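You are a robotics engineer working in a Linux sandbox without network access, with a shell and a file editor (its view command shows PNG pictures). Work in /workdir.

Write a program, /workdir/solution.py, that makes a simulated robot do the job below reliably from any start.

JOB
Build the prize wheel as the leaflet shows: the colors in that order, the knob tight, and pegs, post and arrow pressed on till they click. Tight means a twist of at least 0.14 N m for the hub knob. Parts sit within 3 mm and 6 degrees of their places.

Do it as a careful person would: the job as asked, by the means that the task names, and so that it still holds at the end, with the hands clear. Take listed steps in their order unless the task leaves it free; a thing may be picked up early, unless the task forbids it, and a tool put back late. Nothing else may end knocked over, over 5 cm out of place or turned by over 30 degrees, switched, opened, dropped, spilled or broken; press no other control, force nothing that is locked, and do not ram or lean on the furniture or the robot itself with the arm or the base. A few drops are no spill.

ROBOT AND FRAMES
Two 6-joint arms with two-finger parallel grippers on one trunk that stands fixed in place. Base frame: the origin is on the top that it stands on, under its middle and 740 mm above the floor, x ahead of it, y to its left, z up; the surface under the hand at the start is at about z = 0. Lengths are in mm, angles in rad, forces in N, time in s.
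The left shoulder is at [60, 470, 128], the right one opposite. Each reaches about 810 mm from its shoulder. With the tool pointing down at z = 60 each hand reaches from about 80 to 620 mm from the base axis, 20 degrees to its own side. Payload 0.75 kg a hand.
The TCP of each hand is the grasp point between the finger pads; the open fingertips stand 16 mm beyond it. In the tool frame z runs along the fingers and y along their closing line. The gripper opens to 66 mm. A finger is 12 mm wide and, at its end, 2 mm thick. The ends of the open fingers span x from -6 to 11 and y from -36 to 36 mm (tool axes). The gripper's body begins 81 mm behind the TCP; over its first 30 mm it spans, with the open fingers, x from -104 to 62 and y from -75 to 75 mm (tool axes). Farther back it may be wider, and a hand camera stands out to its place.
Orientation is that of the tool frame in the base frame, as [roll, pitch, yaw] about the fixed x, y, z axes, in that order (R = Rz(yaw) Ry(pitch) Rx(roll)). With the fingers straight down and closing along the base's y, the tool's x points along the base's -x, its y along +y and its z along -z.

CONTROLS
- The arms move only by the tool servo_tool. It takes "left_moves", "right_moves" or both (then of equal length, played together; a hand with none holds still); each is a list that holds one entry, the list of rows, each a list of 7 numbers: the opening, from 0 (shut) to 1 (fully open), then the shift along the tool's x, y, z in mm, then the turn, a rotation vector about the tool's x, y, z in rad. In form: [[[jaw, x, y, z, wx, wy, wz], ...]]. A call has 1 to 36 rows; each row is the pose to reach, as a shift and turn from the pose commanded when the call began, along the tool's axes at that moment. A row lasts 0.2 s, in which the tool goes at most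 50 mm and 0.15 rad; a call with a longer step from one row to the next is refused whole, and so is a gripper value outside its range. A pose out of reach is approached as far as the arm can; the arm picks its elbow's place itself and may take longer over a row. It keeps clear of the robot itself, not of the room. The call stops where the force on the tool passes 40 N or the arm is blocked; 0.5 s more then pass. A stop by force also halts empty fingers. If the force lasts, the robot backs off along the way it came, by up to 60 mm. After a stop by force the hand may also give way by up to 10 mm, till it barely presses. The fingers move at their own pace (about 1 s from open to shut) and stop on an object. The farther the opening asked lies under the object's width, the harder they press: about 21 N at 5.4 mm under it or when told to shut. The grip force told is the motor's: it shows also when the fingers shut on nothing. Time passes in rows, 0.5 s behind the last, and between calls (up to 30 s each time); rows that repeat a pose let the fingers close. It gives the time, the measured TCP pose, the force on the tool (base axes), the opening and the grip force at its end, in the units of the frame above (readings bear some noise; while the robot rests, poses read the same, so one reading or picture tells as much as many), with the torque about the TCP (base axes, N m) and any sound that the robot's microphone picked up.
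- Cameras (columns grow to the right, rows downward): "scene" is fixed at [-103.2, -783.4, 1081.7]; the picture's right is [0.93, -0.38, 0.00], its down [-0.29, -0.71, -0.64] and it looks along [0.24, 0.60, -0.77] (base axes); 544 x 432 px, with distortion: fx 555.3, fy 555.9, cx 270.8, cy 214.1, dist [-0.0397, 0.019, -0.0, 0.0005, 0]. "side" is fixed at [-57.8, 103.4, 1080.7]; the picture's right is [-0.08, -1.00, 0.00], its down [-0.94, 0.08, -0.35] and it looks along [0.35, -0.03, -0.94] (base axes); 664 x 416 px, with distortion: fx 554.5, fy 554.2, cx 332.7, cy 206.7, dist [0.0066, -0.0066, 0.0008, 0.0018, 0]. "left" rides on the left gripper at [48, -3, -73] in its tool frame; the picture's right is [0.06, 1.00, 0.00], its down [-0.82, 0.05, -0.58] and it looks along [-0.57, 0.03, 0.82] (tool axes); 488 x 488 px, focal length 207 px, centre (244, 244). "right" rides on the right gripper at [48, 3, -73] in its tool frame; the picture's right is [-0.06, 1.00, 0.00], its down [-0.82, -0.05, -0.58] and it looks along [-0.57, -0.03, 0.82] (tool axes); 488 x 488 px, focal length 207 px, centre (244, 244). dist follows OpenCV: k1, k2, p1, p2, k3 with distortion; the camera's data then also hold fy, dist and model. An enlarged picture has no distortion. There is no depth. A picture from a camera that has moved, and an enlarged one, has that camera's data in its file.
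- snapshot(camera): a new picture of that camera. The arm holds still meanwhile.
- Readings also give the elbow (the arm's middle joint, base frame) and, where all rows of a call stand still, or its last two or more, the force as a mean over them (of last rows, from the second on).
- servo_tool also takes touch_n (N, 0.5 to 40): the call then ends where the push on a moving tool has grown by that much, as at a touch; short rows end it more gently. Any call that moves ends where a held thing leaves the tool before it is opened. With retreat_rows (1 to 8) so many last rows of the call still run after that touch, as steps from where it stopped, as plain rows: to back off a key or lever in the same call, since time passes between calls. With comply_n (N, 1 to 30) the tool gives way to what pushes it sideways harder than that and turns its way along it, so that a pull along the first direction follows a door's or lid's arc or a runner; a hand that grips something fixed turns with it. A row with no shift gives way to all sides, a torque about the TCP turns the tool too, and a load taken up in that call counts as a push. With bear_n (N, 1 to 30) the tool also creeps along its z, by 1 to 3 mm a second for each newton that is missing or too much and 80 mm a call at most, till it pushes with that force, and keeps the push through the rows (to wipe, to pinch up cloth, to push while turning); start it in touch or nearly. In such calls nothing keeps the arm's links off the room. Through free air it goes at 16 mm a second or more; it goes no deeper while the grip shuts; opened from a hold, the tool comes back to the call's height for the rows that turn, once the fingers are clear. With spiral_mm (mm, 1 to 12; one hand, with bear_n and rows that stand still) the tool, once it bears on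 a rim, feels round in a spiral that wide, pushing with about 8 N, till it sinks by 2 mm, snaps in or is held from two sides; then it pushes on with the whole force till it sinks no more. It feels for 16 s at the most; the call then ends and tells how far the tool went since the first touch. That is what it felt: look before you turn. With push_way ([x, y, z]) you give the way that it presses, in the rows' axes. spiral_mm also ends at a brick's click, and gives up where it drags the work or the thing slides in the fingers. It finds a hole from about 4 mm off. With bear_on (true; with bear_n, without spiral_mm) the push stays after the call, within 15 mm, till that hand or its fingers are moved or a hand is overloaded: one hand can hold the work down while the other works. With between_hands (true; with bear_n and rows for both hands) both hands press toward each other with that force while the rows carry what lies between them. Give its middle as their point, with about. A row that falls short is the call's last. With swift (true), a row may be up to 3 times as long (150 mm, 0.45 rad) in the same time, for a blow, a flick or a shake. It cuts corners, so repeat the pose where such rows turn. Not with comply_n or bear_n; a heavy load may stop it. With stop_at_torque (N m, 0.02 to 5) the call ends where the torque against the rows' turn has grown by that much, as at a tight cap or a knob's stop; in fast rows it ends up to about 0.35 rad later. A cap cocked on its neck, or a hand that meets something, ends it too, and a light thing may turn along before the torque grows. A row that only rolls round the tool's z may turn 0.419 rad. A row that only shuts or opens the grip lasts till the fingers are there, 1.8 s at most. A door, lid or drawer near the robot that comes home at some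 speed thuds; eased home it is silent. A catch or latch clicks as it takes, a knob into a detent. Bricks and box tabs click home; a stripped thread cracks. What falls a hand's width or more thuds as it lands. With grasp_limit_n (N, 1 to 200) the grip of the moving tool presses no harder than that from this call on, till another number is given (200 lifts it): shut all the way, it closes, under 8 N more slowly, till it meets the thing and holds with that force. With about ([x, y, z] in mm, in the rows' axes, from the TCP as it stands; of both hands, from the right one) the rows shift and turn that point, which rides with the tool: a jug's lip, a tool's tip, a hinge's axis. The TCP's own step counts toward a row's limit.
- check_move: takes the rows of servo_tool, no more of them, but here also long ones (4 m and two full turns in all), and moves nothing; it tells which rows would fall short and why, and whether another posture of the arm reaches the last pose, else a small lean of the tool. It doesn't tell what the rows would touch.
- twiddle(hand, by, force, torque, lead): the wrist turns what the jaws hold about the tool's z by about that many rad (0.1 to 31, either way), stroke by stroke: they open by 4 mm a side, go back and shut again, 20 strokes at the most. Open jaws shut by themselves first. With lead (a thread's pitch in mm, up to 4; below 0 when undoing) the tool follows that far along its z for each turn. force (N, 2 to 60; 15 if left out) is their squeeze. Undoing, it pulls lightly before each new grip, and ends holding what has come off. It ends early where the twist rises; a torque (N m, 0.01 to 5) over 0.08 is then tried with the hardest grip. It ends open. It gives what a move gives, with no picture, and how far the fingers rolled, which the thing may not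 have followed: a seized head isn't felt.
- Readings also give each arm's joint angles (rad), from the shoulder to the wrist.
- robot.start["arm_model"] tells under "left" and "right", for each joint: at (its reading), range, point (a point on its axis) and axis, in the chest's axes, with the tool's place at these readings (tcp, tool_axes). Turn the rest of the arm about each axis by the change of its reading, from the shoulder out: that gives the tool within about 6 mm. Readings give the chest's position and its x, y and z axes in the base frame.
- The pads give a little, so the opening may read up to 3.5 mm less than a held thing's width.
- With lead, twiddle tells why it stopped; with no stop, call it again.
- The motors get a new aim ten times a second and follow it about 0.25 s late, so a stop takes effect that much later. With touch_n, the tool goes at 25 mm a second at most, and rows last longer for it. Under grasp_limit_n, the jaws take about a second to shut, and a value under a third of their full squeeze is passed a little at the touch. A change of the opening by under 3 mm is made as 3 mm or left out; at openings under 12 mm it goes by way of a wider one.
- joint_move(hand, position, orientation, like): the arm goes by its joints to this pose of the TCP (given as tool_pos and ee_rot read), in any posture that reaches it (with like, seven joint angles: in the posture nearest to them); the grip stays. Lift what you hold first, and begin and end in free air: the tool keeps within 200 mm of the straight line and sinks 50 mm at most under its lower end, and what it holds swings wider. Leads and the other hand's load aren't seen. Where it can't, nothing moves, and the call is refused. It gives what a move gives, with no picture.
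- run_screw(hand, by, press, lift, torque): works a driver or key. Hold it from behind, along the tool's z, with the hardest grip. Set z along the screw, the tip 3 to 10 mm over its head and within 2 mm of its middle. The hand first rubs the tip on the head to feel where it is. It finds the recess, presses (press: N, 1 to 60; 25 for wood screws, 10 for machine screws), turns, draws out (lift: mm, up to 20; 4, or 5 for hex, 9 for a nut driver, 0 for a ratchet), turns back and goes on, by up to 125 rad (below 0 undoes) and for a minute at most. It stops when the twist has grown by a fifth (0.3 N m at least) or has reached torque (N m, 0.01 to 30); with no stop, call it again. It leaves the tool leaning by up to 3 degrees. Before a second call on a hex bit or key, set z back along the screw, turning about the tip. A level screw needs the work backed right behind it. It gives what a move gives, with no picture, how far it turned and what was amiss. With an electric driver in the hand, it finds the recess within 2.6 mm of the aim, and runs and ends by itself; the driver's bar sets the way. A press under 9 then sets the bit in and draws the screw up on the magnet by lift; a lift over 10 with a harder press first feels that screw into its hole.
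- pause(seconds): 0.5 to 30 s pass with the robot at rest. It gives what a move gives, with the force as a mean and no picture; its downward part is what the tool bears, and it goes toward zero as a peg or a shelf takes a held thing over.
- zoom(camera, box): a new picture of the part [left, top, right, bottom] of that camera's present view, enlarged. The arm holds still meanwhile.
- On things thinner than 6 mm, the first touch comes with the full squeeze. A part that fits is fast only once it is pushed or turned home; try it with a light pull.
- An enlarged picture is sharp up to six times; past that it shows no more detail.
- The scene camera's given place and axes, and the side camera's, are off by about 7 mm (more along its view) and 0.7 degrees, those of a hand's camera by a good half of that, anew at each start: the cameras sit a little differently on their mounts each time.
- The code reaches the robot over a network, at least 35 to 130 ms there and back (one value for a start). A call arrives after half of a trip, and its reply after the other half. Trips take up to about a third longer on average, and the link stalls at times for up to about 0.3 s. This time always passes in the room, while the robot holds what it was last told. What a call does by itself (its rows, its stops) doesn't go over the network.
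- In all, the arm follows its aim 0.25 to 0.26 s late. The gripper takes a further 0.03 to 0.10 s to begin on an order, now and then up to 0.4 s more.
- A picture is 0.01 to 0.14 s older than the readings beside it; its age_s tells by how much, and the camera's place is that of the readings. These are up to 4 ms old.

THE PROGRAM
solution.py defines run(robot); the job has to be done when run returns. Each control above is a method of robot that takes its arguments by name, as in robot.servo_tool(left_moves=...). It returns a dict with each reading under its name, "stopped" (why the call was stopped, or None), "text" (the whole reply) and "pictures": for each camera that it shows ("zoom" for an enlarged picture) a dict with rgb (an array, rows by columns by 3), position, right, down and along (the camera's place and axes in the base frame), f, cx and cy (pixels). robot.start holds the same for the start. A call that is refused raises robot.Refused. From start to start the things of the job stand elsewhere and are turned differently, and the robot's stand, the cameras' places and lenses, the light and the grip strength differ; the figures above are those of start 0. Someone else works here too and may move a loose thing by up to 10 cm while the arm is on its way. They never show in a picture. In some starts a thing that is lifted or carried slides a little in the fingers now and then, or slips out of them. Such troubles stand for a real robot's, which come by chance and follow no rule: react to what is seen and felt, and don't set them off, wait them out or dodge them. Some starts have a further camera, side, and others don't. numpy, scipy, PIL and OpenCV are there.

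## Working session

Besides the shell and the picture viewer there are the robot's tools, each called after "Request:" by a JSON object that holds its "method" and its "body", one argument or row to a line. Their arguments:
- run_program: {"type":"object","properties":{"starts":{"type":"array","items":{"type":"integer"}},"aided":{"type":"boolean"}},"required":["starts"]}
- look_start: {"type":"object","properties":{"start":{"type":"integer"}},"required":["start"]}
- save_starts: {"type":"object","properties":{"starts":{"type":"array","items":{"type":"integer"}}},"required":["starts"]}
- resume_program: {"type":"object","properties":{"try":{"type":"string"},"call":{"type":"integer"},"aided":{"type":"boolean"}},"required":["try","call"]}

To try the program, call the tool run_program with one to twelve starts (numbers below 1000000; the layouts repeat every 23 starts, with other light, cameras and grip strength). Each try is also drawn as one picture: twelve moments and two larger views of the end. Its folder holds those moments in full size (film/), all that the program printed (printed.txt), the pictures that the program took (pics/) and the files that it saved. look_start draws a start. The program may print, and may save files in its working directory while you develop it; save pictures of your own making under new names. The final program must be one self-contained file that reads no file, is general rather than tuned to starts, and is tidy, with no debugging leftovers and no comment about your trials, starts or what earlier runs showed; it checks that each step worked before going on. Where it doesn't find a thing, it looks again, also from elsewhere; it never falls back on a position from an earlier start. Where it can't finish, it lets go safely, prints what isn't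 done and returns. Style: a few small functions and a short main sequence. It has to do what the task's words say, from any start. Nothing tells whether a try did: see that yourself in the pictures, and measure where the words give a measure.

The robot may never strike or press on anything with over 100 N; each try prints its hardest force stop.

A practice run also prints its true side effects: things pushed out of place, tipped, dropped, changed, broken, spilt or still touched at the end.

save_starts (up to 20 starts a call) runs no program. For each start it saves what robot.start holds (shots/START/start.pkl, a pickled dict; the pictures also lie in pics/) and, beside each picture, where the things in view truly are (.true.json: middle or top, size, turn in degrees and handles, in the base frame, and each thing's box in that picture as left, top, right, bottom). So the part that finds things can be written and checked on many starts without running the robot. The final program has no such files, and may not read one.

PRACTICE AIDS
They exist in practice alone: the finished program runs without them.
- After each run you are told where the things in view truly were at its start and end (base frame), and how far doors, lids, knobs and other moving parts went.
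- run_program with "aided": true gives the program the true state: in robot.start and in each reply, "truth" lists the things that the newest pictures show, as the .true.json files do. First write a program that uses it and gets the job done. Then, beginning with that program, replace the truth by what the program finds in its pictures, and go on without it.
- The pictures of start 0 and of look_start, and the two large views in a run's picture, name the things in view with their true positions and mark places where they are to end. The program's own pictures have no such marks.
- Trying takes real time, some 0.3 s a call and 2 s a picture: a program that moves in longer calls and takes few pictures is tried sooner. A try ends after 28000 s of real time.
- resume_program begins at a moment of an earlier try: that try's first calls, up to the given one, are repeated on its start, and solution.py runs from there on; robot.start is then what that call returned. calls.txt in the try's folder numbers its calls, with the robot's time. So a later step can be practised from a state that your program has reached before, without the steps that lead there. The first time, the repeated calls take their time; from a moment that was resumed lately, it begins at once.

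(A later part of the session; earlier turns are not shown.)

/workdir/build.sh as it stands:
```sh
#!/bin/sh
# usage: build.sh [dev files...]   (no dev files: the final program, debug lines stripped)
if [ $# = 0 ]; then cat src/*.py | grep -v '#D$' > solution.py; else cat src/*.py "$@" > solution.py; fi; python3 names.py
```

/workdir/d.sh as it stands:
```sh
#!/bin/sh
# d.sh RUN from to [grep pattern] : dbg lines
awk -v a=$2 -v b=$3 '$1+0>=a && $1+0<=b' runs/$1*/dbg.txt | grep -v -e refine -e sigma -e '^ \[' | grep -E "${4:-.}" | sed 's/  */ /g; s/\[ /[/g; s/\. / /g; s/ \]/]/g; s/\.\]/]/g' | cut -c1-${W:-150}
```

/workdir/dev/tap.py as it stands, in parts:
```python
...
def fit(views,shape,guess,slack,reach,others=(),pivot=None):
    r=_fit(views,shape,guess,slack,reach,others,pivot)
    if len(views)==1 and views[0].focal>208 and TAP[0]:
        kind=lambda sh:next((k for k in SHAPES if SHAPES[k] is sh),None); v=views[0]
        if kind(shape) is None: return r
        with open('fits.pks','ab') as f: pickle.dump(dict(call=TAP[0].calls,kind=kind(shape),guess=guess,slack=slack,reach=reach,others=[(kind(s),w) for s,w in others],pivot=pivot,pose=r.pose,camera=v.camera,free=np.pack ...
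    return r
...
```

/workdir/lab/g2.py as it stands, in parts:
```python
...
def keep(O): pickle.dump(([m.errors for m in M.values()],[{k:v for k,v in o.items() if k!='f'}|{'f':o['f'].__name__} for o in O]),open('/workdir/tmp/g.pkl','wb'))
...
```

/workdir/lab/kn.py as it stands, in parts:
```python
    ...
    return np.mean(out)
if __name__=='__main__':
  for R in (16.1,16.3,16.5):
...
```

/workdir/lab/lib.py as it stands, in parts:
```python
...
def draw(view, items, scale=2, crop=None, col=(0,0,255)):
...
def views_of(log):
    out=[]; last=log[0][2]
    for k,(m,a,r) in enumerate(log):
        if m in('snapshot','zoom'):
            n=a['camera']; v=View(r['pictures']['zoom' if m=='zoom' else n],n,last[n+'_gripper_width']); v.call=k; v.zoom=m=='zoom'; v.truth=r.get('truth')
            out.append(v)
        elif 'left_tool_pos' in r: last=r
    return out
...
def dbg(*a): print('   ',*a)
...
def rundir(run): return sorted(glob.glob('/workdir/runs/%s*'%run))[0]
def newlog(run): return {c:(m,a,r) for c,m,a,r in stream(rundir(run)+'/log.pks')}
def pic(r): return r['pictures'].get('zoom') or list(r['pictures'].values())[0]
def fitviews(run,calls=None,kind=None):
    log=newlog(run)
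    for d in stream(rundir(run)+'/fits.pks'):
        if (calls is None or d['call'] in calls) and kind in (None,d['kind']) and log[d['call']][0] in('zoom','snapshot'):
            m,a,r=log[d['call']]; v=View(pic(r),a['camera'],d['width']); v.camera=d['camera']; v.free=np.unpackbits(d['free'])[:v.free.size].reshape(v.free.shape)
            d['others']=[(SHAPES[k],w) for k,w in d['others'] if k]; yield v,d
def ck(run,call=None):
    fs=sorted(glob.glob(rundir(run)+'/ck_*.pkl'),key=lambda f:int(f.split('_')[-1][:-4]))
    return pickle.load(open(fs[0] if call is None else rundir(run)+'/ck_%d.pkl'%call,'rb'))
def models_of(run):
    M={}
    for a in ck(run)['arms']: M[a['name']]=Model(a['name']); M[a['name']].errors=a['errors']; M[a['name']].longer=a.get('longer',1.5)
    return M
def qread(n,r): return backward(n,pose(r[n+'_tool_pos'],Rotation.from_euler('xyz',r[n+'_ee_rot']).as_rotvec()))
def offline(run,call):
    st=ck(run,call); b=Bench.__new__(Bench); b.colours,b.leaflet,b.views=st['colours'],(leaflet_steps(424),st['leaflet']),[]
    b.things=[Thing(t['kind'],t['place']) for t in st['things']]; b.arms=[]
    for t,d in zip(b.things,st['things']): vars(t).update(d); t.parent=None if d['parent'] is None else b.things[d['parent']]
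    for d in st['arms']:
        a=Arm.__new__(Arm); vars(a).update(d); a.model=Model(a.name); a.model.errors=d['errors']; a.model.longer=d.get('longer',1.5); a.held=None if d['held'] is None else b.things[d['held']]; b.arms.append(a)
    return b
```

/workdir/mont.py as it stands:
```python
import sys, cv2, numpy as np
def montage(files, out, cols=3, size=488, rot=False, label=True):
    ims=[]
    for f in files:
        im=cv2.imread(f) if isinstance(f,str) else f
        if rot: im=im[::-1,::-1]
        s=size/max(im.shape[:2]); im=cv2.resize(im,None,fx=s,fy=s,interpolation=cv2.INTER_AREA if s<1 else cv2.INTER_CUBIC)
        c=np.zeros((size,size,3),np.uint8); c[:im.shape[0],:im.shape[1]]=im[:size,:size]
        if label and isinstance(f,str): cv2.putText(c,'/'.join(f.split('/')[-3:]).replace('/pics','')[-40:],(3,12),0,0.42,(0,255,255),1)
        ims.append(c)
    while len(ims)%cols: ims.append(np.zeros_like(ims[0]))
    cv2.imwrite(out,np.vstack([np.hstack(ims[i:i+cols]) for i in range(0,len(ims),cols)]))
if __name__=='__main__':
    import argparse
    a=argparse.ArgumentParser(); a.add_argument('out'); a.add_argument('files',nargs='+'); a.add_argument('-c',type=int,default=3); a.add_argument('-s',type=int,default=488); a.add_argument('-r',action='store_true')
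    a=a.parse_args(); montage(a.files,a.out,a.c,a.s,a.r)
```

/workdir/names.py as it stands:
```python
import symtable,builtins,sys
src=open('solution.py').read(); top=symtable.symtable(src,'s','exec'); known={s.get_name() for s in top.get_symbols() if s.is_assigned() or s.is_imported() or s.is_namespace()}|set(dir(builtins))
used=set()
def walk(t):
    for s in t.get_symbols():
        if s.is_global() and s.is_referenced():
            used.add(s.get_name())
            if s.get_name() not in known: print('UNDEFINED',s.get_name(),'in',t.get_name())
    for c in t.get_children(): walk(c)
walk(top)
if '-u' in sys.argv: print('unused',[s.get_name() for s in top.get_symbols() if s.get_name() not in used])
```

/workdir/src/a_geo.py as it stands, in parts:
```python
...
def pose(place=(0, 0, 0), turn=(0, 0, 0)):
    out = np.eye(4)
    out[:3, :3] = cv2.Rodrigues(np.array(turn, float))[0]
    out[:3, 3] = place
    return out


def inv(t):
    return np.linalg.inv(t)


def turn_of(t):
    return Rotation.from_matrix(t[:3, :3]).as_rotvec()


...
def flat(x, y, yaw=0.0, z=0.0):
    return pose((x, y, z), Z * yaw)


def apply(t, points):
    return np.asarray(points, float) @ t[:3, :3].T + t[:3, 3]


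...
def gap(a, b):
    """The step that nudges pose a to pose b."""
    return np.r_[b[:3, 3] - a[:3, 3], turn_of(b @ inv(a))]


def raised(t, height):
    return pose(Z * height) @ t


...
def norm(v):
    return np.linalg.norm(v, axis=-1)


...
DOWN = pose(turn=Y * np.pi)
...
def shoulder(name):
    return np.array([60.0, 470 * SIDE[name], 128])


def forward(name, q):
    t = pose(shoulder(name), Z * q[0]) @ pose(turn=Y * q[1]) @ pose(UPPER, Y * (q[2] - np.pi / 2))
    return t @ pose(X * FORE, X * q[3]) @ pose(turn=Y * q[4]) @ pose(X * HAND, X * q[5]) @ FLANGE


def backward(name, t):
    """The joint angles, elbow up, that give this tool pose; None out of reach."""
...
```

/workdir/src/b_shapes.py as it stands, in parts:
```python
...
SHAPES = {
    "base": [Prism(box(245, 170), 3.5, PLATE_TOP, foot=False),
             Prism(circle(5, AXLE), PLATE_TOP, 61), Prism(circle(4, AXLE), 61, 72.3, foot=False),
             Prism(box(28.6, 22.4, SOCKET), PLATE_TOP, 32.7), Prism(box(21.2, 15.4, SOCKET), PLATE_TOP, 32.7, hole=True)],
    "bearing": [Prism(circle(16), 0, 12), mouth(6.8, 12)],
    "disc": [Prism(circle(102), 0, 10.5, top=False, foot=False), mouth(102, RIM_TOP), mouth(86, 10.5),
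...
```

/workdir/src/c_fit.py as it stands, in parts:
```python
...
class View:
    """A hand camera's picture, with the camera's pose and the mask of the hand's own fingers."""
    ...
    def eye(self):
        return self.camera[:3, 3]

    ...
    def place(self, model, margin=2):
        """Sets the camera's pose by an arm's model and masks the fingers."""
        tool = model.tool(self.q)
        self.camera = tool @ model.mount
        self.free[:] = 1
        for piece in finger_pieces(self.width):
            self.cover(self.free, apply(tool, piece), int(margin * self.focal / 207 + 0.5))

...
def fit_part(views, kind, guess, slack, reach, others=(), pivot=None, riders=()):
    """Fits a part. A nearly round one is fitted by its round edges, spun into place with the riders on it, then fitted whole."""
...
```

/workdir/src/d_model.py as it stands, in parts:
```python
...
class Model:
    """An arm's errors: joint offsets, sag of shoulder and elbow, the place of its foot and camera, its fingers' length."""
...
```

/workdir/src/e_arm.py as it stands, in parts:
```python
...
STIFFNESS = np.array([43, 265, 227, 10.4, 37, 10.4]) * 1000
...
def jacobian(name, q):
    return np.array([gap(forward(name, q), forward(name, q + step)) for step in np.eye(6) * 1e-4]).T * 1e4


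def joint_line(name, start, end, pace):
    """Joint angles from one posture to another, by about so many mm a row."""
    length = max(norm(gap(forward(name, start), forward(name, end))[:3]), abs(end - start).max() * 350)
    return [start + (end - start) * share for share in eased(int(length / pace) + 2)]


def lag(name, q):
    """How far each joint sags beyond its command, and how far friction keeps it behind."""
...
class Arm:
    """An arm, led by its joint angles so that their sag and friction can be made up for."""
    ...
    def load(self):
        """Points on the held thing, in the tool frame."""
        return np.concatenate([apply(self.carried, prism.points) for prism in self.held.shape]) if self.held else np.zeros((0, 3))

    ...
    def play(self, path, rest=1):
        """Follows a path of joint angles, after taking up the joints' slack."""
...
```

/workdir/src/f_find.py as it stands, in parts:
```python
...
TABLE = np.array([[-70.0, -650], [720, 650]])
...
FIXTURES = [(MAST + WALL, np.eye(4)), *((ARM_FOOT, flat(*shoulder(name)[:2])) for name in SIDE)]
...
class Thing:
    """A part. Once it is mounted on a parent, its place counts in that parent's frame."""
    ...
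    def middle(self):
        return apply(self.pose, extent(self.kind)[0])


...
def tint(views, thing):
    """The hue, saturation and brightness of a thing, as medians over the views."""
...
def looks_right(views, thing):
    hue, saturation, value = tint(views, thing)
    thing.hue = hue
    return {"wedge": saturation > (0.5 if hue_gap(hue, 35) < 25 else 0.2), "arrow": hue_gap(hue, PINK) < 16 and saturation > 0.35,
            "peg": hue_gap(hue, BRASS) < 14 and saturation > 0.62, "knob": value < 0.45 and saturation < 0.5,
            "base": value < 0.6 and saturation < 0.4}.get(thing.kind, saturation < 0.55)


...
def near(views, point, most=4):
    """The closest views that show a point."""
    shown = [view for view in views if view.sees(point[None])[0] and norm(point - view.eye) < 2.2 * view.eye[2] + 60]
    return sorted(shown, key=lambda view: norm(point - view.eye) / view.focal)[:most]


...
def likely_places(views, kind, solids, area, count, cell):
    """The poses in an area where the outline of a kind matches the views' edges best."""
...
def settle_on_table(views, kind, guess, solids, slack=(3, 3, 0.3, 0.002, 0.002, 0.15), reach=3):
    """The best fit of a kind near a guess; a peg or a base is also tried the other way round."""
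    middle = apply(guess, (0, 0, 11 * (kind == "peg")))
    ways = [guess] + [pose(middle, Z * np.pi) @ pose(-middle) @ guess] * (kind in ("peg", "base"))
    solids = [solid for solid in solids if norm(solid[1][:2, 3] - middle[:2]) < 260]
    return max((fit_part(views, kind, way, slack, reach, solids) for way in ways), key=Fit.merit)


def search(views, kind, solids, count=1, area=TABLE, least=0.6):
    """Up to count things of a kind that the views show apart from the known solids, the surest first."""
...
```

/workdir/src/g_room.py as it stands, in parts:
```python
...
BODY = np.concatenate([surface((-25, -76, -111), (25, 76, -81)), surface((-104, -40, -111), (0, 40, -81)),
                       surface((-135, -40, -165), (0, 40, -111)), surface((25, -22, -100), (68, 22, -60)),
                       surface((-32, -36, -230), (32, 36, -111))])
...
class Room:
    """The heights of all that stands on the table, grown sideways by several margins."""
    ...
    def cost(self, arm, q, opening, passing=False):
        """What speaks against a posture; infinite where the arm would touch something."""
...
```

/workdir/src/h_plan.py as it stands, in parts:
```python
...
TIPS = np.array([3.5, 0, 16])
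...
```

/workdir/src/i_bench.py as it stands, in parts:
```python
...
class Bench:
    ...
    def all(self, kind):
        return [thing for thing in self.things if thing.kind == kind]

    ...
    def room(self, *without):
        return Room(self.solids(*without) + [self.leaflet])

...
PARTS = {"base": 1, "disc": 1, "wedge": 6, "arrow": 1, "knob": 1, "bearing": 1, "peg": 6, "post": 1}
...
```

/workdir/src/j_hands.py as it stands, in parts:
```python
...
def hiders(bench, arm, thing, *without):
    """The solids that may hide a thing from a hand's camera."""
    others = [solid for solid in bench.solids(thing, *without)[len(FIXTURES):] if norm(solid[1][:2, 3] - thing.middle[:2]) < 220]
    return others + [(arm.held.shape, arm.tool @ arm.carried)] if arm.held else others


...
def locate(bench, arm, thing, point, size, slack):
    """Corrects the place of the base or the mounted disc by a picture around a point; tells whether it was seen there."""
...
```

```bash
cd /workdir/lab; python3 - <<'EOF' | sed 's/  */ /g; s/\. / /g'
from lib import *
n='left'
def trace(run,aim,a,b):
    log=newlog(run)
    for c in sorted(log):
        m,arg,r=log[c]
        if m=='joint_move' and arg['hand']==n: aim=pose(arg['position'],Rotation.from_euler('xyz',arg['orientation']).as_rotvec())
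        if m=='servo_tool' and n+'_moves' in arg and aim is not None:
            row=arg[n+'_moves'][0][-1]; aim=aim@pose(row[1:4],row[4:])
            if a<=c<=b:
                q=qread(n,r); sag,band=lag(n,q); d=backward(n,aim)-q+sag; J=jacobian(n,q)[:3]
                tau=STIFFNESS*d; s=STIFFNESS*band*0.6
                F=np.linalg.lstsq((J/s).T,tau/s,rcond=None)[0]
                if c==a: print(q,J.round(0))
                print(c,'d',(d*1000).round(0),'F',F.round(1),'res/band',((tau-J.T@F)/STIFFNESS/band).round(1),r[n+'_force'],r[n+'_moment'],r.get('heard'))
trace('028',ck('027',423)['arms'][0]['aim'],424,438)
trace('030_start1',None,569,573)
trace('030_start1',None,605,610)
EOF
```

```text
[-0.593 0.924 0.882 -0.893 1.605 1.807] [[ 426 -47 -158 40 -157 0.]
 [ 354 32 106 124 112 0.]
 [ 0 -531 -256 -151 51 0.]]
424 d [-2 34 3 10 3 -2.] F [-0.6 0.5 -0.5] res/band [ 0 1.5 0.2 -0 0 -0.4] [-7.0, 4.2, 7.5] [-0.02, -0.02, -0.05] None
426 d [-1 38 6 11 1 -2.] F [-0.4 0.3 -0.6] res/band [ 0 1.7 0.7 -0.1 0 -0.4] [-1.5, 1.9, 10.3] [0.07, 0.02, -0.02] None
428 d [-2 42 6 19 -0 -1.] F [-0.3 0.1 -1.3] res/band [ 0 1.8 0.7 -0.1 0 -0.3] [0.9, -0.1, 11.4] [0.06, 0.04, -0.17] None
430 d [-2 42 5 21 3 -5.] F [-0.7 0.6 -1.2] res/band [ 0 1.8 0.4 -0 0 -1.2] [-3.2, 1.8, 11.9] [0.08, -0.16, 0.13] snap
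432 d [-2 48 6 24 2 -4.] F [-0.6 0.5 -1.4] res/band [ 0 2 0.6 -0.1 0 -1 ] [-10.9, 7.9, 13.3] [-0.16, -0.15, 0.21] None
434 d [-3 50 10 30 -0 -2.] F [-0.5 0.2 -2 ] res/band [ 0.1 2.1 1.1 -0.1 0 -0.5] [-8.6, 6.6, 16.1] [0.0, -0.25, 0.21] None
436 d [-3 56 10 32 0 -2.] F [-0.5 0.3 -2.1] res/band [ 0.1 2.3 1 -0.1 0 -0.4] [-11.6, 8.1, 15.6] [-0.08, -0.29, 0.22] None
438 d [-3 61 12 35 -3 -0.] F [-0.3 -0 -2.4] res/band [ 0.1 2.5 1.3 -0.1 0 -0.1] [-6.9, 4.2, 18.3] [-0.05, -0.21, 0.17] None
[-1.469 0.737 1.208 0.865 1.644 -2.066] [[ 446 -4 -23 134 -30 0.]
 [ 198 43 224 -42 180 0.]
 [ 0 -464 -218 141 82 0.]]
569 d [ 0 1 4 3 -3 -3.] F [ 0.3 -0.5 -0.2] res/band [-0 0 0.6 0 -0 -0.7] [-1.7, 13.9, -2.4] [-0.24, 0.2, -0.24] None
570 d [ 0 24 -0 -0 2 5.] F [-0.1 0.3 0.2] res/band [-0 1.2 -0.1 0 0 1.2] [-1.7, 10.6, 5.0] [-0.25, 0.18, -0.16] None
571 d [ -4 25 4 -22 -5 5.] F [-0.2 -0.4 -1.5] res/band [-0 1 0.4 0 0 1.3] [3.0, -7.1, 8.8] [0.22, -0.23, 0.07] None
572 d [-12 35 6 -33 -10 3.] F [-0.7 -1.1 -2.2] res/band [-0.1 1.5 0.8 0 0 0.7] [5.4, 0.4, 11.1] [0.18, -0.3, 0.0] snap
573 d [ 0 24 0 0 -1 3.] F [ 0.1 -0.1 -0.1] res/band [-0 1.1 0 0 0 0.8] [0.5, 6.5, 3.7] [-0.14, 0.14, -0.18] None
[-0.366 0.468 1.808 -1.062 1.4 2.286] [[ 297 -46 -270 -70 -161 0.]
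 [ 294 17 104 129 30 0.]
 [ 0 -381 -192 -131 115 0.]]
605 d [-1 -2 -0 1 2 -3.] F [-0.3 0.2 0.2] res/band [-0 -0.1 -0.1 0 -0 -0.8] [3.3, -1.7, -1.9] [-0.1, 0.11, -0.05] None
606 d [-1 18 1 -0 -1 -5.] F [ 0.1 -0.2 -0.2] res/band [ 0 0.9 0.1 -0 0 -1.3] [-6.8, 2.9, 4.6] [0.17, -0.13, 0.03] None
607 d [ 5 21 5 25 -9 -4.] F [ 0.6 0.1 -2.2] res/band [ 0 0.9 0.5 -0 0 -1 ] [-4.9, -2.0, 7.4] [-0.28, 0.07, 0.11] None
608 d [ 10 29 7 43 -12 -6.] F [ 0.7 0.7 -3.1] res/band [ 0 1.3 0.7 -0 0 -1.4] [-3.0, -5.1, 12.7] [-0.51, 0.18, 0.07] None
609 d [ 12 40 15 65 -23 -6.] F [ 1.4 0.4 -5.7] res/band [ 0.1 1.7 1.6 -0.1 0 -1.4] [-6.4, -5.8, 19.3] [-0.61, 0.22, 0.15] None
610 d [ 15 47 16 65 -11 -4.] F [ 0.4 1.8 -3.7] res/band [ 0.1 2.3 1.8 -0.1 0 -0.9] [1.2, -10.9, 20.8] [-0.58, 0.37, 0.11] None
```

View /workdir/tmp/a.png

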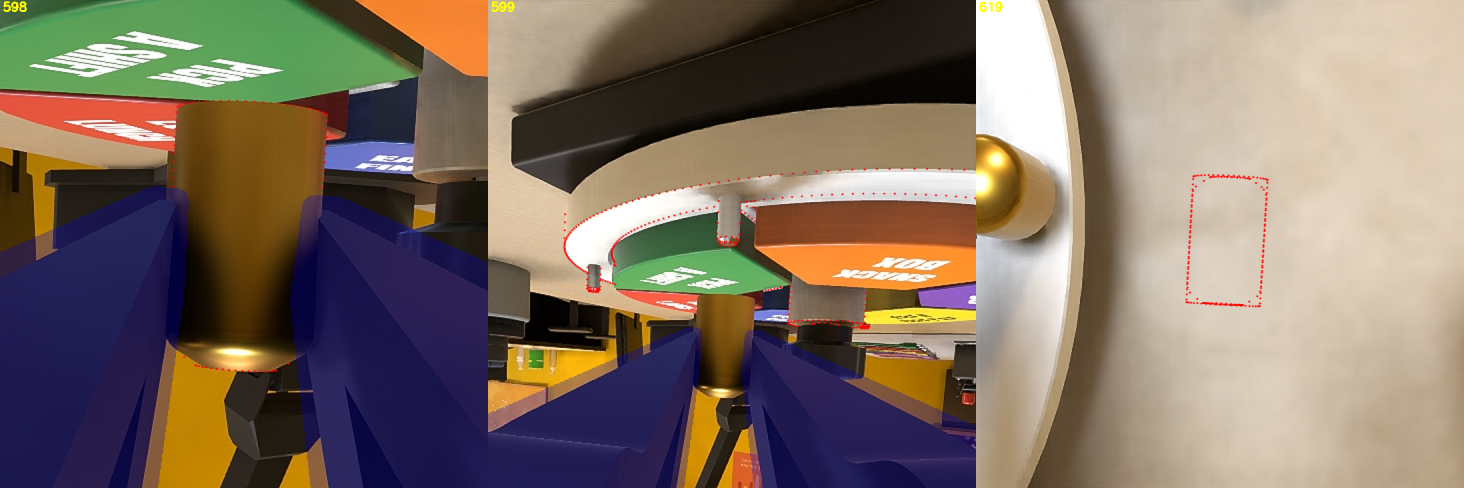

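```bash
cd /workdir
cd lab; python3 - <<'EOF'
from lib import *
ims=[]
for v,d in fitviews('030_start1',[578,581,584],'peg'):
    f=fit([v],SHAPES['peg'],d['guess'],d['slack'],d['reach'],d['others']); print(d['call'],f.count,f.total); ims.append(draw(v,[(SHAPES['peg'],f.pose)],1.5,40))
montage(ims,'/workdir/tmp/a.png',6,250)
EOF
cd ..; cat > dev/e22.py <<'EOF'
def run(robot):
    arm=Arm(robot,'right'); out=[]
    for heading in (0.6,1.4):
      for yaw in (0,1.57,3.0,-1.57):
        for tilt in (0,0.3,0.6,-0.3):
            line=[]
            for z in (0,60):
                Ts=[flat(*shoulder('right')[:2],heading)@pose((r,0,z),Y*tilt)@flat(0,0,yaw)@DOWN@pose(-TIPS) for r in range(290,80,-10)]
                q=backward('right',Ts[0]); arm.play(joint_line('right',arm.goal,backward('right',raised(Ts[0],150-z)),40)) if z==0 else 0
                rows=[[1.0,*t[:3,3].tolist(),*turn_of(t).tolist()] for t in inv(arm.aim)@np.array(Ts)]
                r=robot.check_move(right_moves=[rows]); out.append((heading,yaw,tilt,z,Ts,r['text']))
    pickle.dump(out,open('keep.pkl','wb')); print(out[0][-1][:600])
EOF
./build.sh dev/tap.py dev/e22.py
```

```text
578 88 91
578 129 139
581 71 91
581 137 137
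584 88 91
584 103 115
```

View /workdir/tmp/a.png

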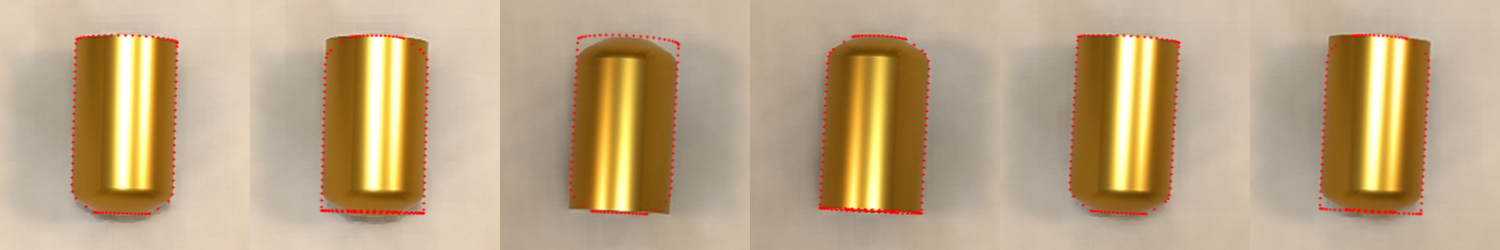

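Request:
{"method": "run_program", "body": {
  "starts": [0],
  "aided": true
}}

```text
start 0: the program ran to its end; ended at 101 s after 102 calls; force stops 0; side effects: none; picture: runs/031_start0/film.png
truly, at the start (base frame, mm): wheel base middle [324.0, 51.0, 37.0], turned -95.0 degrees; thrust bearing middle [53.0, 115.0, 6.0], turned -16.0 degrees; prize wheel disc middle [381.0, 354.0, 15.0], turned -94.0 degrees; red wedge middle [137.0, -272.0, 7.0], turned 130.0 degrees; blue wedge middle [369.0, -173.0, 7.0], turned 117.0 degrees; yellow wedge middle [282.0, -290.0, 7.0], turned 101.0 degrees; purple wedge middle [434.0, -289.0, 7.0], turned -62.0 degrees; orange wedge middle [476.0, -113.0, 7.0], turned -95.0 degrees; green wedge middle [130.0, -76.0, 7.0], turned 77.0 degrees; wheel peg middle [195.0, 186.0, 7.0], turned 112.0 degrees; wheel peg middle [123.0, 103.0, 7.0], turned 83.0 degrees; wheel peg middle [486.0, -13.0, 7.0], turned 56.0 degrees; wheel peg middle [366.0, 213.0, 7.0], turned 80.0 degrees; wheel peg middle [520.0, 87.0, 7.0], turned -51.0 degrees; wheel peg middle [491.0, 35.0, 7.0], turned 142.0 degrees; hub knob middle [117.0, 287.0, 11.0], turned -166.0 degrees
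truly, at the end (base frame, mm): wheel base middle [324.0, 51.0, 37.0], turned -95.0 degrees; thrust bearing middle [53.0, 115.0, 6.0], turned -16.0 degrees; prize wheel disc middle [381.0, 354.0, 15.0], turned -94.0 degrees; red wedge middle [137.0, -272.0, 7.0], turned 130.0 degrees; blue wedge middle [369.0, -173.0, 7.0], turned 117.0 degrees; yellow wedge middle [282.0, -290.0, 7.0], turned 101.0 degrees; purple wedge middle [434.0, -289.0, 7.0], turned -62.0 degrees; orange wedge middle [476.0, -113.0, 7.0], turned -95.0 degrees; green wedge middle [130.0, -76.0, 7.0], turned 77.0 degrees; wheel peg middle [195.0, 186.0, 7.0], turned 112.0 degrees; wheel peg middle [123.0, 103.0, 7.0], turned 83.0 degrees; wheel peg middle [486.0, -13.0, 7.0], turned 56.0 degrees; wheel peg middle [366.0, 213.0, 7.0], turned 80.0 degrees; wheel peg middle [520.0, 87.0, 7.0], turned -51.0 degrees; wheel peg middle [491.0, 35.0, 7.0], turned 142.0 degrees; hub knob middle [117.0, 287.0, 11.0], turned -166.0 degrees
right hand would fall short: row 18, 19, 20, 21 (row 18: the arm would meet the robot's body; short by 10.0 mm and 0.0 rad; no clear posture reaches the last pose from here)
```

```bash
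cd /workdir/lab; cat > keep.py <<'EOF'
from lib import *
import re
D=pickle.load(open(rundir('031')+'/keep.pkl','rb'))
class FA:
    def __init__(s,n): s.name=n; s.model=Model(n); s.width=66; s.load=np.zeros((0,3))
arm=FA('right'); room=Room(FIXTURES); out={}
for h,yaw,tilt,z,Ts,text in D:
    m=re.search(r'short: row (\d+)',text); first=int(m.group(1))-1 if m else 21
    why=re.search(r'\(row \d+: ([^;]*)',text); why='' if not why else 'b' if 'body' in why.group(1) else 'j' if 'joint' in why.group(1) else why.group(1)[:25]
    mine=next((k for k,T in enumerate(Ts) if room.cost(arm,backward('right',raised(T,2)),40)==np.inf),21)
    out.setdefault((h,yaw,z),[]).append('%4.1f:%3d%s/%3d'%(tilt,290-10*first,why,290-10*mine))
for k,v in out.items(): print(k,'  '.join(v))
EOF
python3 keep.py
```

```text
(0.6, 0, 0)  0.0:120b/170   0.3:100b/120   0.6: 90b/290  -0.3:200b/220
(0.6, 0, 60)  0.0:110b/150   0.3:110b/120   0.6:110b/ 80  -0.3:120b/230
(0.6, 1.57, 0)  0.0:170b/170   0.3:150b/290   0.6:140b/290  -0.3:210b/290
(0.6, 1.57, 60)  0.0:150b/150   0.3:150b/110   0.6:140b/ 90  -0.3:170b/240
(0.6, 3.0, 0)  0.0:160b/290   0.3:110b/290   0.6:100b/290  -0.3:250b/290
(0.6, 3.0, 60)  0.0:120b/290   0.3:110b/290   0.6:110b/290  -0.3:160b/290
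(0.6, -1.57, 0)  0.0:170b/170   0.3:150b/290   0.6:140b/290  -0.3:210b/290
(0.6, -1.57, 60)  0.0:150b/150   0.3:150b/110   0.6:140b/ 90  -0.3:170b/240
(1.4, 0, 0)  0.0:150b/160   0.3:100b/120   0.6: 90b/290  -0.3:180b/220
(1.4, 0, 60)  0.0:110b/150   0.3:110b/120   0.6:100b/ 80  -0.3:120b/230
(1.4, 1.57, 0)  0.0:170b/170   0.3:140b/290   0.6:120b/290  -0.3:200b/290
(1.4, 1.57, 60)  0.0:150b/150   0.3:130b/110   0.6:130b/290  -0.3:170b/230
(1.4, 3.0, 0)  0.0:160b/290   0.3:110b/290   0.6:100b/290  -0.3:250b/290
(1.4, 3.0, 60)  0.0:120b/290   0.3:110b/290   0.6:110b/290  -0.3:160b/290
(1.4, -1.57, 0)  0.0:170b/170   0.3:140b/290   0.6:120b/290  -0.3:200b/290
(1.4, -1.57, 60)  0.0:150b/150   0.3:130b/110   0.6:130b/ 90  -0.3:170b/230
```

```bash
cd /workdir/lab; cat > keep2.py <<'EOF'
from lib import *
import re
D=pickle.load(open(rundir('031')+'/keep.pkl','rb'))
R=[]
for h,yaw,tilt,z,Ts,text in D:
    m=re.search(r'short: row (\d+)',text); first=int(m.group(1))-1 if m else 21
    R.append((first,[apply(T,BODY)-shoulder('right')*(1,1,0) for T in Ts]))
l=newlog('030_start3'); T=forward('right',qread('right',l[384][2])); P=apply(T,BODY)-shoulder('right')*(1,1,0); r=norm(P[:,:2])
print('fail case',[(zz,r[P[:,2]<zz].min().round()) for zz in (150,170,190,210,240,300)])
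for zz in (90,110,130,150,170,190,210,240,300):
    ok=[]; 
    for first,Ps in R:
        P=np.concatenate(Ps[:first]); m=P[:,2]<zz
        if m.any(): ok.append(norm(P[m,:2]).min())
    print(zz,np.percentile(ok,[0,10,25,50]).round())
res=[]
for r2 in (80,85,90,95):
  for h2 in (150,170,190,210):
    for r3 in (50,60,70,80):
        ex=[]
        for first,Ps in R:
            hit=lambda P:(lambda r:((r<r2+8)&(P[:,2]<h2+4)).any() or (r<r3+8).any())(norm(P[:,:2]))
            mine=next((k for k,P in enumerate(Ps) if hit(P)),21); ex.append(first-mine)
        ex=np.array(ex); res.append((np.sum(-ex[ex<0])*4+np.sum(ex[ex>0]),r2,h2,r3,ex.min(),(ex<0).sum(),ex.mean().round(1)))
for x in sorted(res)[:6]: print(*x)
EOF
python3 keep2.py
```

```text
fail case [(150, np.float64(185.0)), (170, np.float64(128.0)), (190, np.float64(108.0)), (210, np.float64(108.0)), (240, np.float64(108.0)), (300, np.float64(108.0))]
90 [ 65.  88. 106. 155.]
110 [ 61.  71.  94. 110.]
130 [ 30.  43.  90. 110.]
150 [  6.  45.  73. 104.]
170 [ 6. 30. 70. 94.]
190 [ 6. 30. 66. 90.]
210 [ 6. 30. 66. 85.]
240 [ 6. 24. 66. 85.]
300 [ 6. 24. 66. 84.]
281 95 190 50 -3 13 2.6
281 95 190 60 -3 13 2.6
281 95 190 70 -3 13 2.6
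283 95 210 50 -3 13 2.6
283 95 210 60 -3 13 2.6
283 95 210 70 -3 13 2.6
```

```bash
cd /workdir/lab; cat > v1.py <<'EOF'
from lib import *
ims=[]
for run in sys.argv[1:]:
    log=newlog(run); done=set()
    for f in sorted(glob.glob(rundir(run)+'/ck_*.pkl'),key=lambda f:int(f.split('_')[-1][:-4])):
        c=int(f.split('_')[-1][:-4]); b=offline(run,c); new=[i for i,t in enumerate(b.things) if t.parent and i not in done]; done|=set(new)
        if not new or log[c][0]!='zoom': continue
        t=b.things[new[0]]; arm=[a for a in b.arms if a.name==log[c][1]['camera']][0]
        def look(*a):
            v=View(pic(log[c][2]),arm.name,arm.width); v.place(arm.model); return v
        arm.look=look; dbg=lambda *a:None
        import lib; lib.dbg=dbg
        ok=locate(b,arm,t.parent,t.middle,100,1); v=look()
        r=fit_part([v],t.kind,t.pose,(2,2,2,0.06,0.06,0.05),4,hiders(b,arm,t)); e=gap(np.eye(4),inv(t.pose)@r.pose)
        print(c,t,ok,r.count,'%.2f'%r.share,e[:3].round(1),e[3:].round(3)); ims.append(draw(v,[(t.shape,r.pose,hiders(b,arm,t))],1))
montage(ims[:12],'/workdir/tmp/a.png',4,360)
EOF
python3 v1.py 030_start1 030_start3
```

```text
136 bearing True 150 0.97 [0.  0.1 0.2] [-0.009 -0.011  0.023]
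173 disc True 526 0.99 [-0.3  0.   1.1] [ 0.    -0.003 -0.002]
315 knob True 119 1.00 [-0.3 -0.7  0.6] [ 0.011 -0.033  0.002]
361 red wedge True 137 0.99 [ 1.4 -0.7 -0.4] [0.001 0.005 0.001]
390 green wedge True 121 0.95 [ 1.4 -0.1 -0.7] [ 0.009  0.005 -0.005]
419 blue wedge True 116 0.91 [ 1.3  0.3 -1.9] [0.039 0.013 0.   ]
447 yellow wedge True 126 0.95 [ 0.5 -0.4 -0.7] [-0.001  0.037 -0.001]
494 orange wedge True 122 0.93 [ 0.7  0.3 -0.4] [-0.068  0.046 -0.004]
530 purple wedge True 111 0.92 [ 1.1 -0.1 -0.6] [ 0.003  0.008 -0.002]
576 peg True 68 0.99 [-0.   0.   0.8] [ 0.013 -0.027 -0.003]
177 bearing True 140 0.94 [0.4 0.1 0.6] [ 0.005 -0.02   0.   ]
209 disc True 474 0.98 [ 0.4 -0.6  1.2] [-0.006  0.002 -0.003]
352 knob True 125 0.91 [-0.6 -0.   0.4] [ 0.002 -0.003  0.076]
380 purple wedge True 122 0.97 [ 1.3 -0.1 -0.6] [-0.005  0.012  0.012]
```

View /workdir/tmp/a.png

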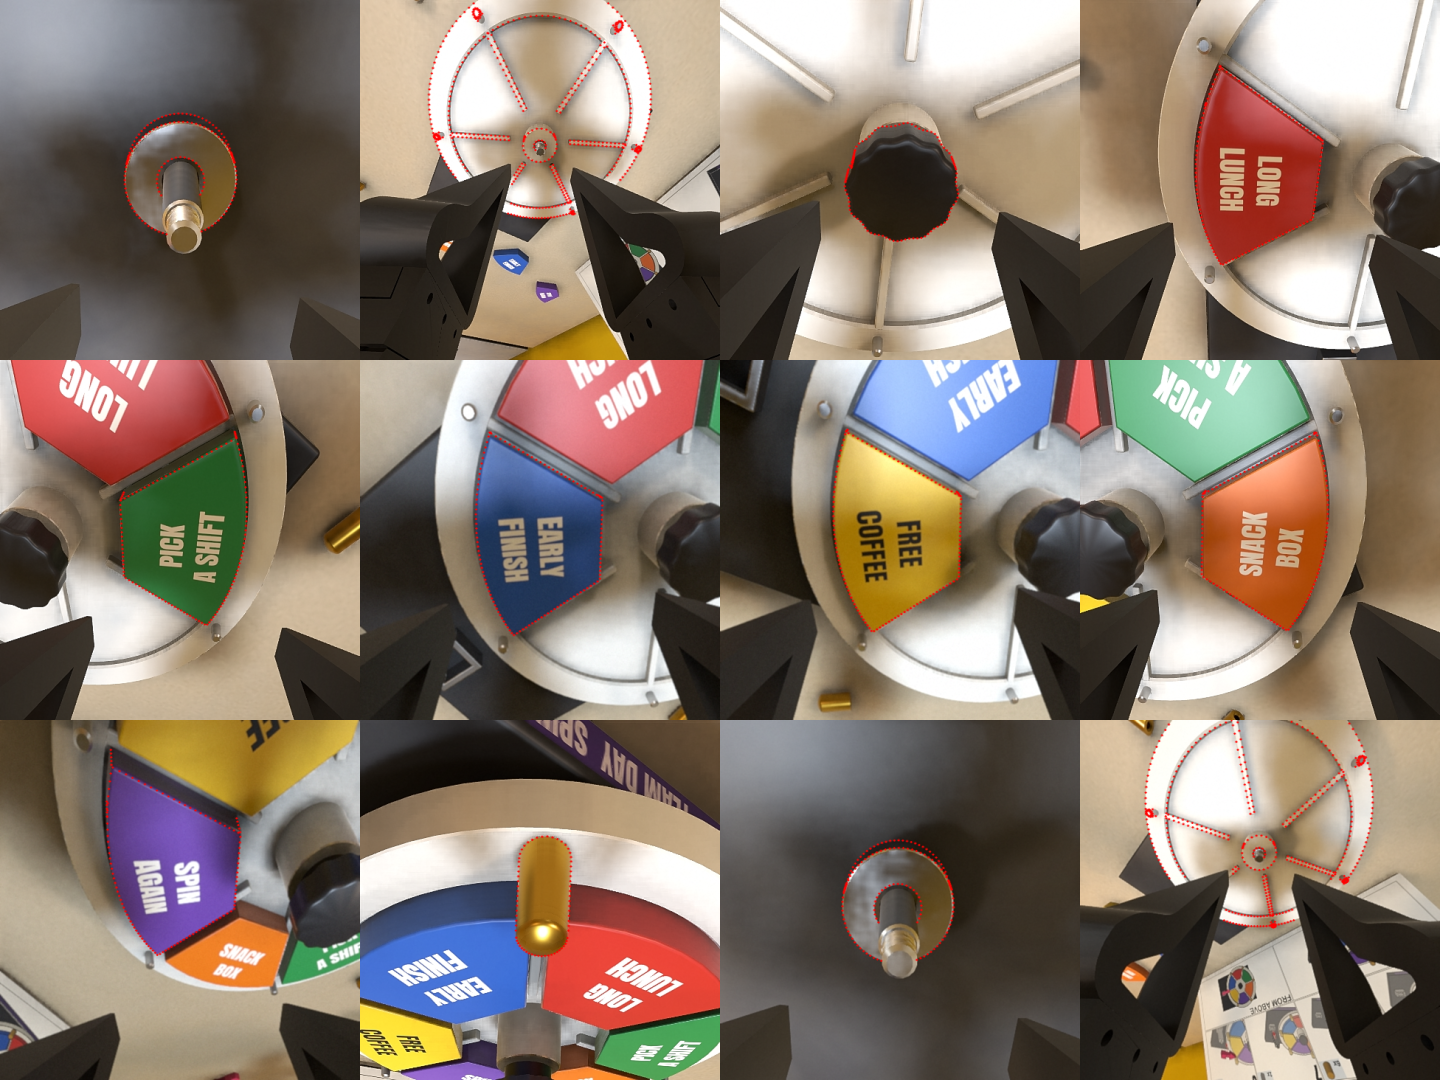

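```bash
cd /workdir; W=900 ./d.sh 030_start3 148 148 base; W=900 ./d.sh 030_start1 108 108 base; cd lab; cat > s1.py <<'EOF'
from lib import *
def survey_views(run,upto):
    log=newlog(run); M=models_of(run); V=[]
    for c,(m,a,r) in log.items():
        if m=='snapshot' and c<=upto:
            n=a['camera']; v=View(pic(r),n,66); M[n].longer=0; v.place(M[n]); v.call=c; V.append(v)
    return V
if __name__=='__main__':
  ims=[]
  for run in sys.argv[1:]:
    first=int([l for l in open(rundir(run)+'/dbg.txt') if 'refine' in l][0].split()[0]); V=survey_views(run,first); b=offline(run,ck(run)['calls']); board=(SHAPES['leaflet'],b.leaflet[1])
    for kind in ('arrow','knob','bearing','peg','post'):
        order=list(PARTS); known=FIXTURES+[t.solid for t in b.things if order.index(t.kind)<order.index(kind)]+[board]
        G=likely_places(V,kind,known,TABLE,40,1.5)
        for t in b.all(kind):
            d=[norm(Thing(kind,g).middle-t.middle) for g in G]; k=int(np.argmin(d)); close=near(V,t.middle); r=settle_on_table(close,kind,G[k],known) if close else None
            ok=close and looks_right(close,Thing(kind,G[k])); bad=not(close and ok and r.share>0.6 and k<2*PARTS[kind]+6 and d[k]<6)
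            if bad or r.share<0.72:
                print(run,kind,t.middle[:2].round(),'rank',k,'d %.1f'%d[k],len(close),ok,tint(close,t).round(2),r and (r.count,round(r.share,2)))
                if bad: ims+=[draw(v,[(t.shape,t.pose)],4,30) for v in close[:4]]
  if ims: montage(ims[:16],'/workdir/tmp/a.png',4,260)
EOF
python3 s1.py 030_start1 030_start3 029_start0 029_start5
```

```text
 148 base(363,-26)0.00 disc(398,247)0.91 purple wedge(57,-176)0.97 green wedge(142,-359)0.95 blue wedge(433,-246)0.94 yellow wedge(324,-226)0.92 orange wedge(380,-366)0.90 red wedge(319,-485)0.89 arrow(28,142)0.83 knob(226,59)0.94 bearing(333,405)0.93 peg(122,-89)0.95 peg(152,19)0.92 peg(96,-37)0.89 peg(169,-225)0.87 peg(294,-318)0.82 peg(225,0)0.81 post(209,211)0.95 []
 108 base(345,30)0.00 disc(381,335)0.94 red wedge(101,-328)0.99 green wedge(85,-123)0.97 blue wedge(435,-167)0.95 yellow wedge(344,-346)0.93 orange wedge(310,-173)0.89 purple wedge(563,-236)0.87 knob(232,369)1.00 bearing(60,272)0.82 peg(195,109)0.97 peg(233,239)0.95 peg(162,-128)0.90 peg(281,198)0.89 peg(501,25)0.86 post(180,336)0.87 arrow(384,507)0.98 peg(155,234)0.85 []
030_start1 arrow [384. 508.] rank 0 d 0.8 2 False [352.24   0.71   0.64] (np.int64(93), np.float64(0.97))
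030_start1 peg [156. 234.] rank 3 d 0.9 4 False [36.    0.56  0.52] (np.int64(128), np.float64(0.91))
030_start3 post [210. 212.] rank 10 d 1.2 4 True [34.84  0.31  0.39] (np.int64(126), np.float64(0.81))
029_start0 arrow [197. 491.] rank 7 d 34.3 1 False [358.71   0.57   0.64] (np.int64(26), np.float64(0.72))
```

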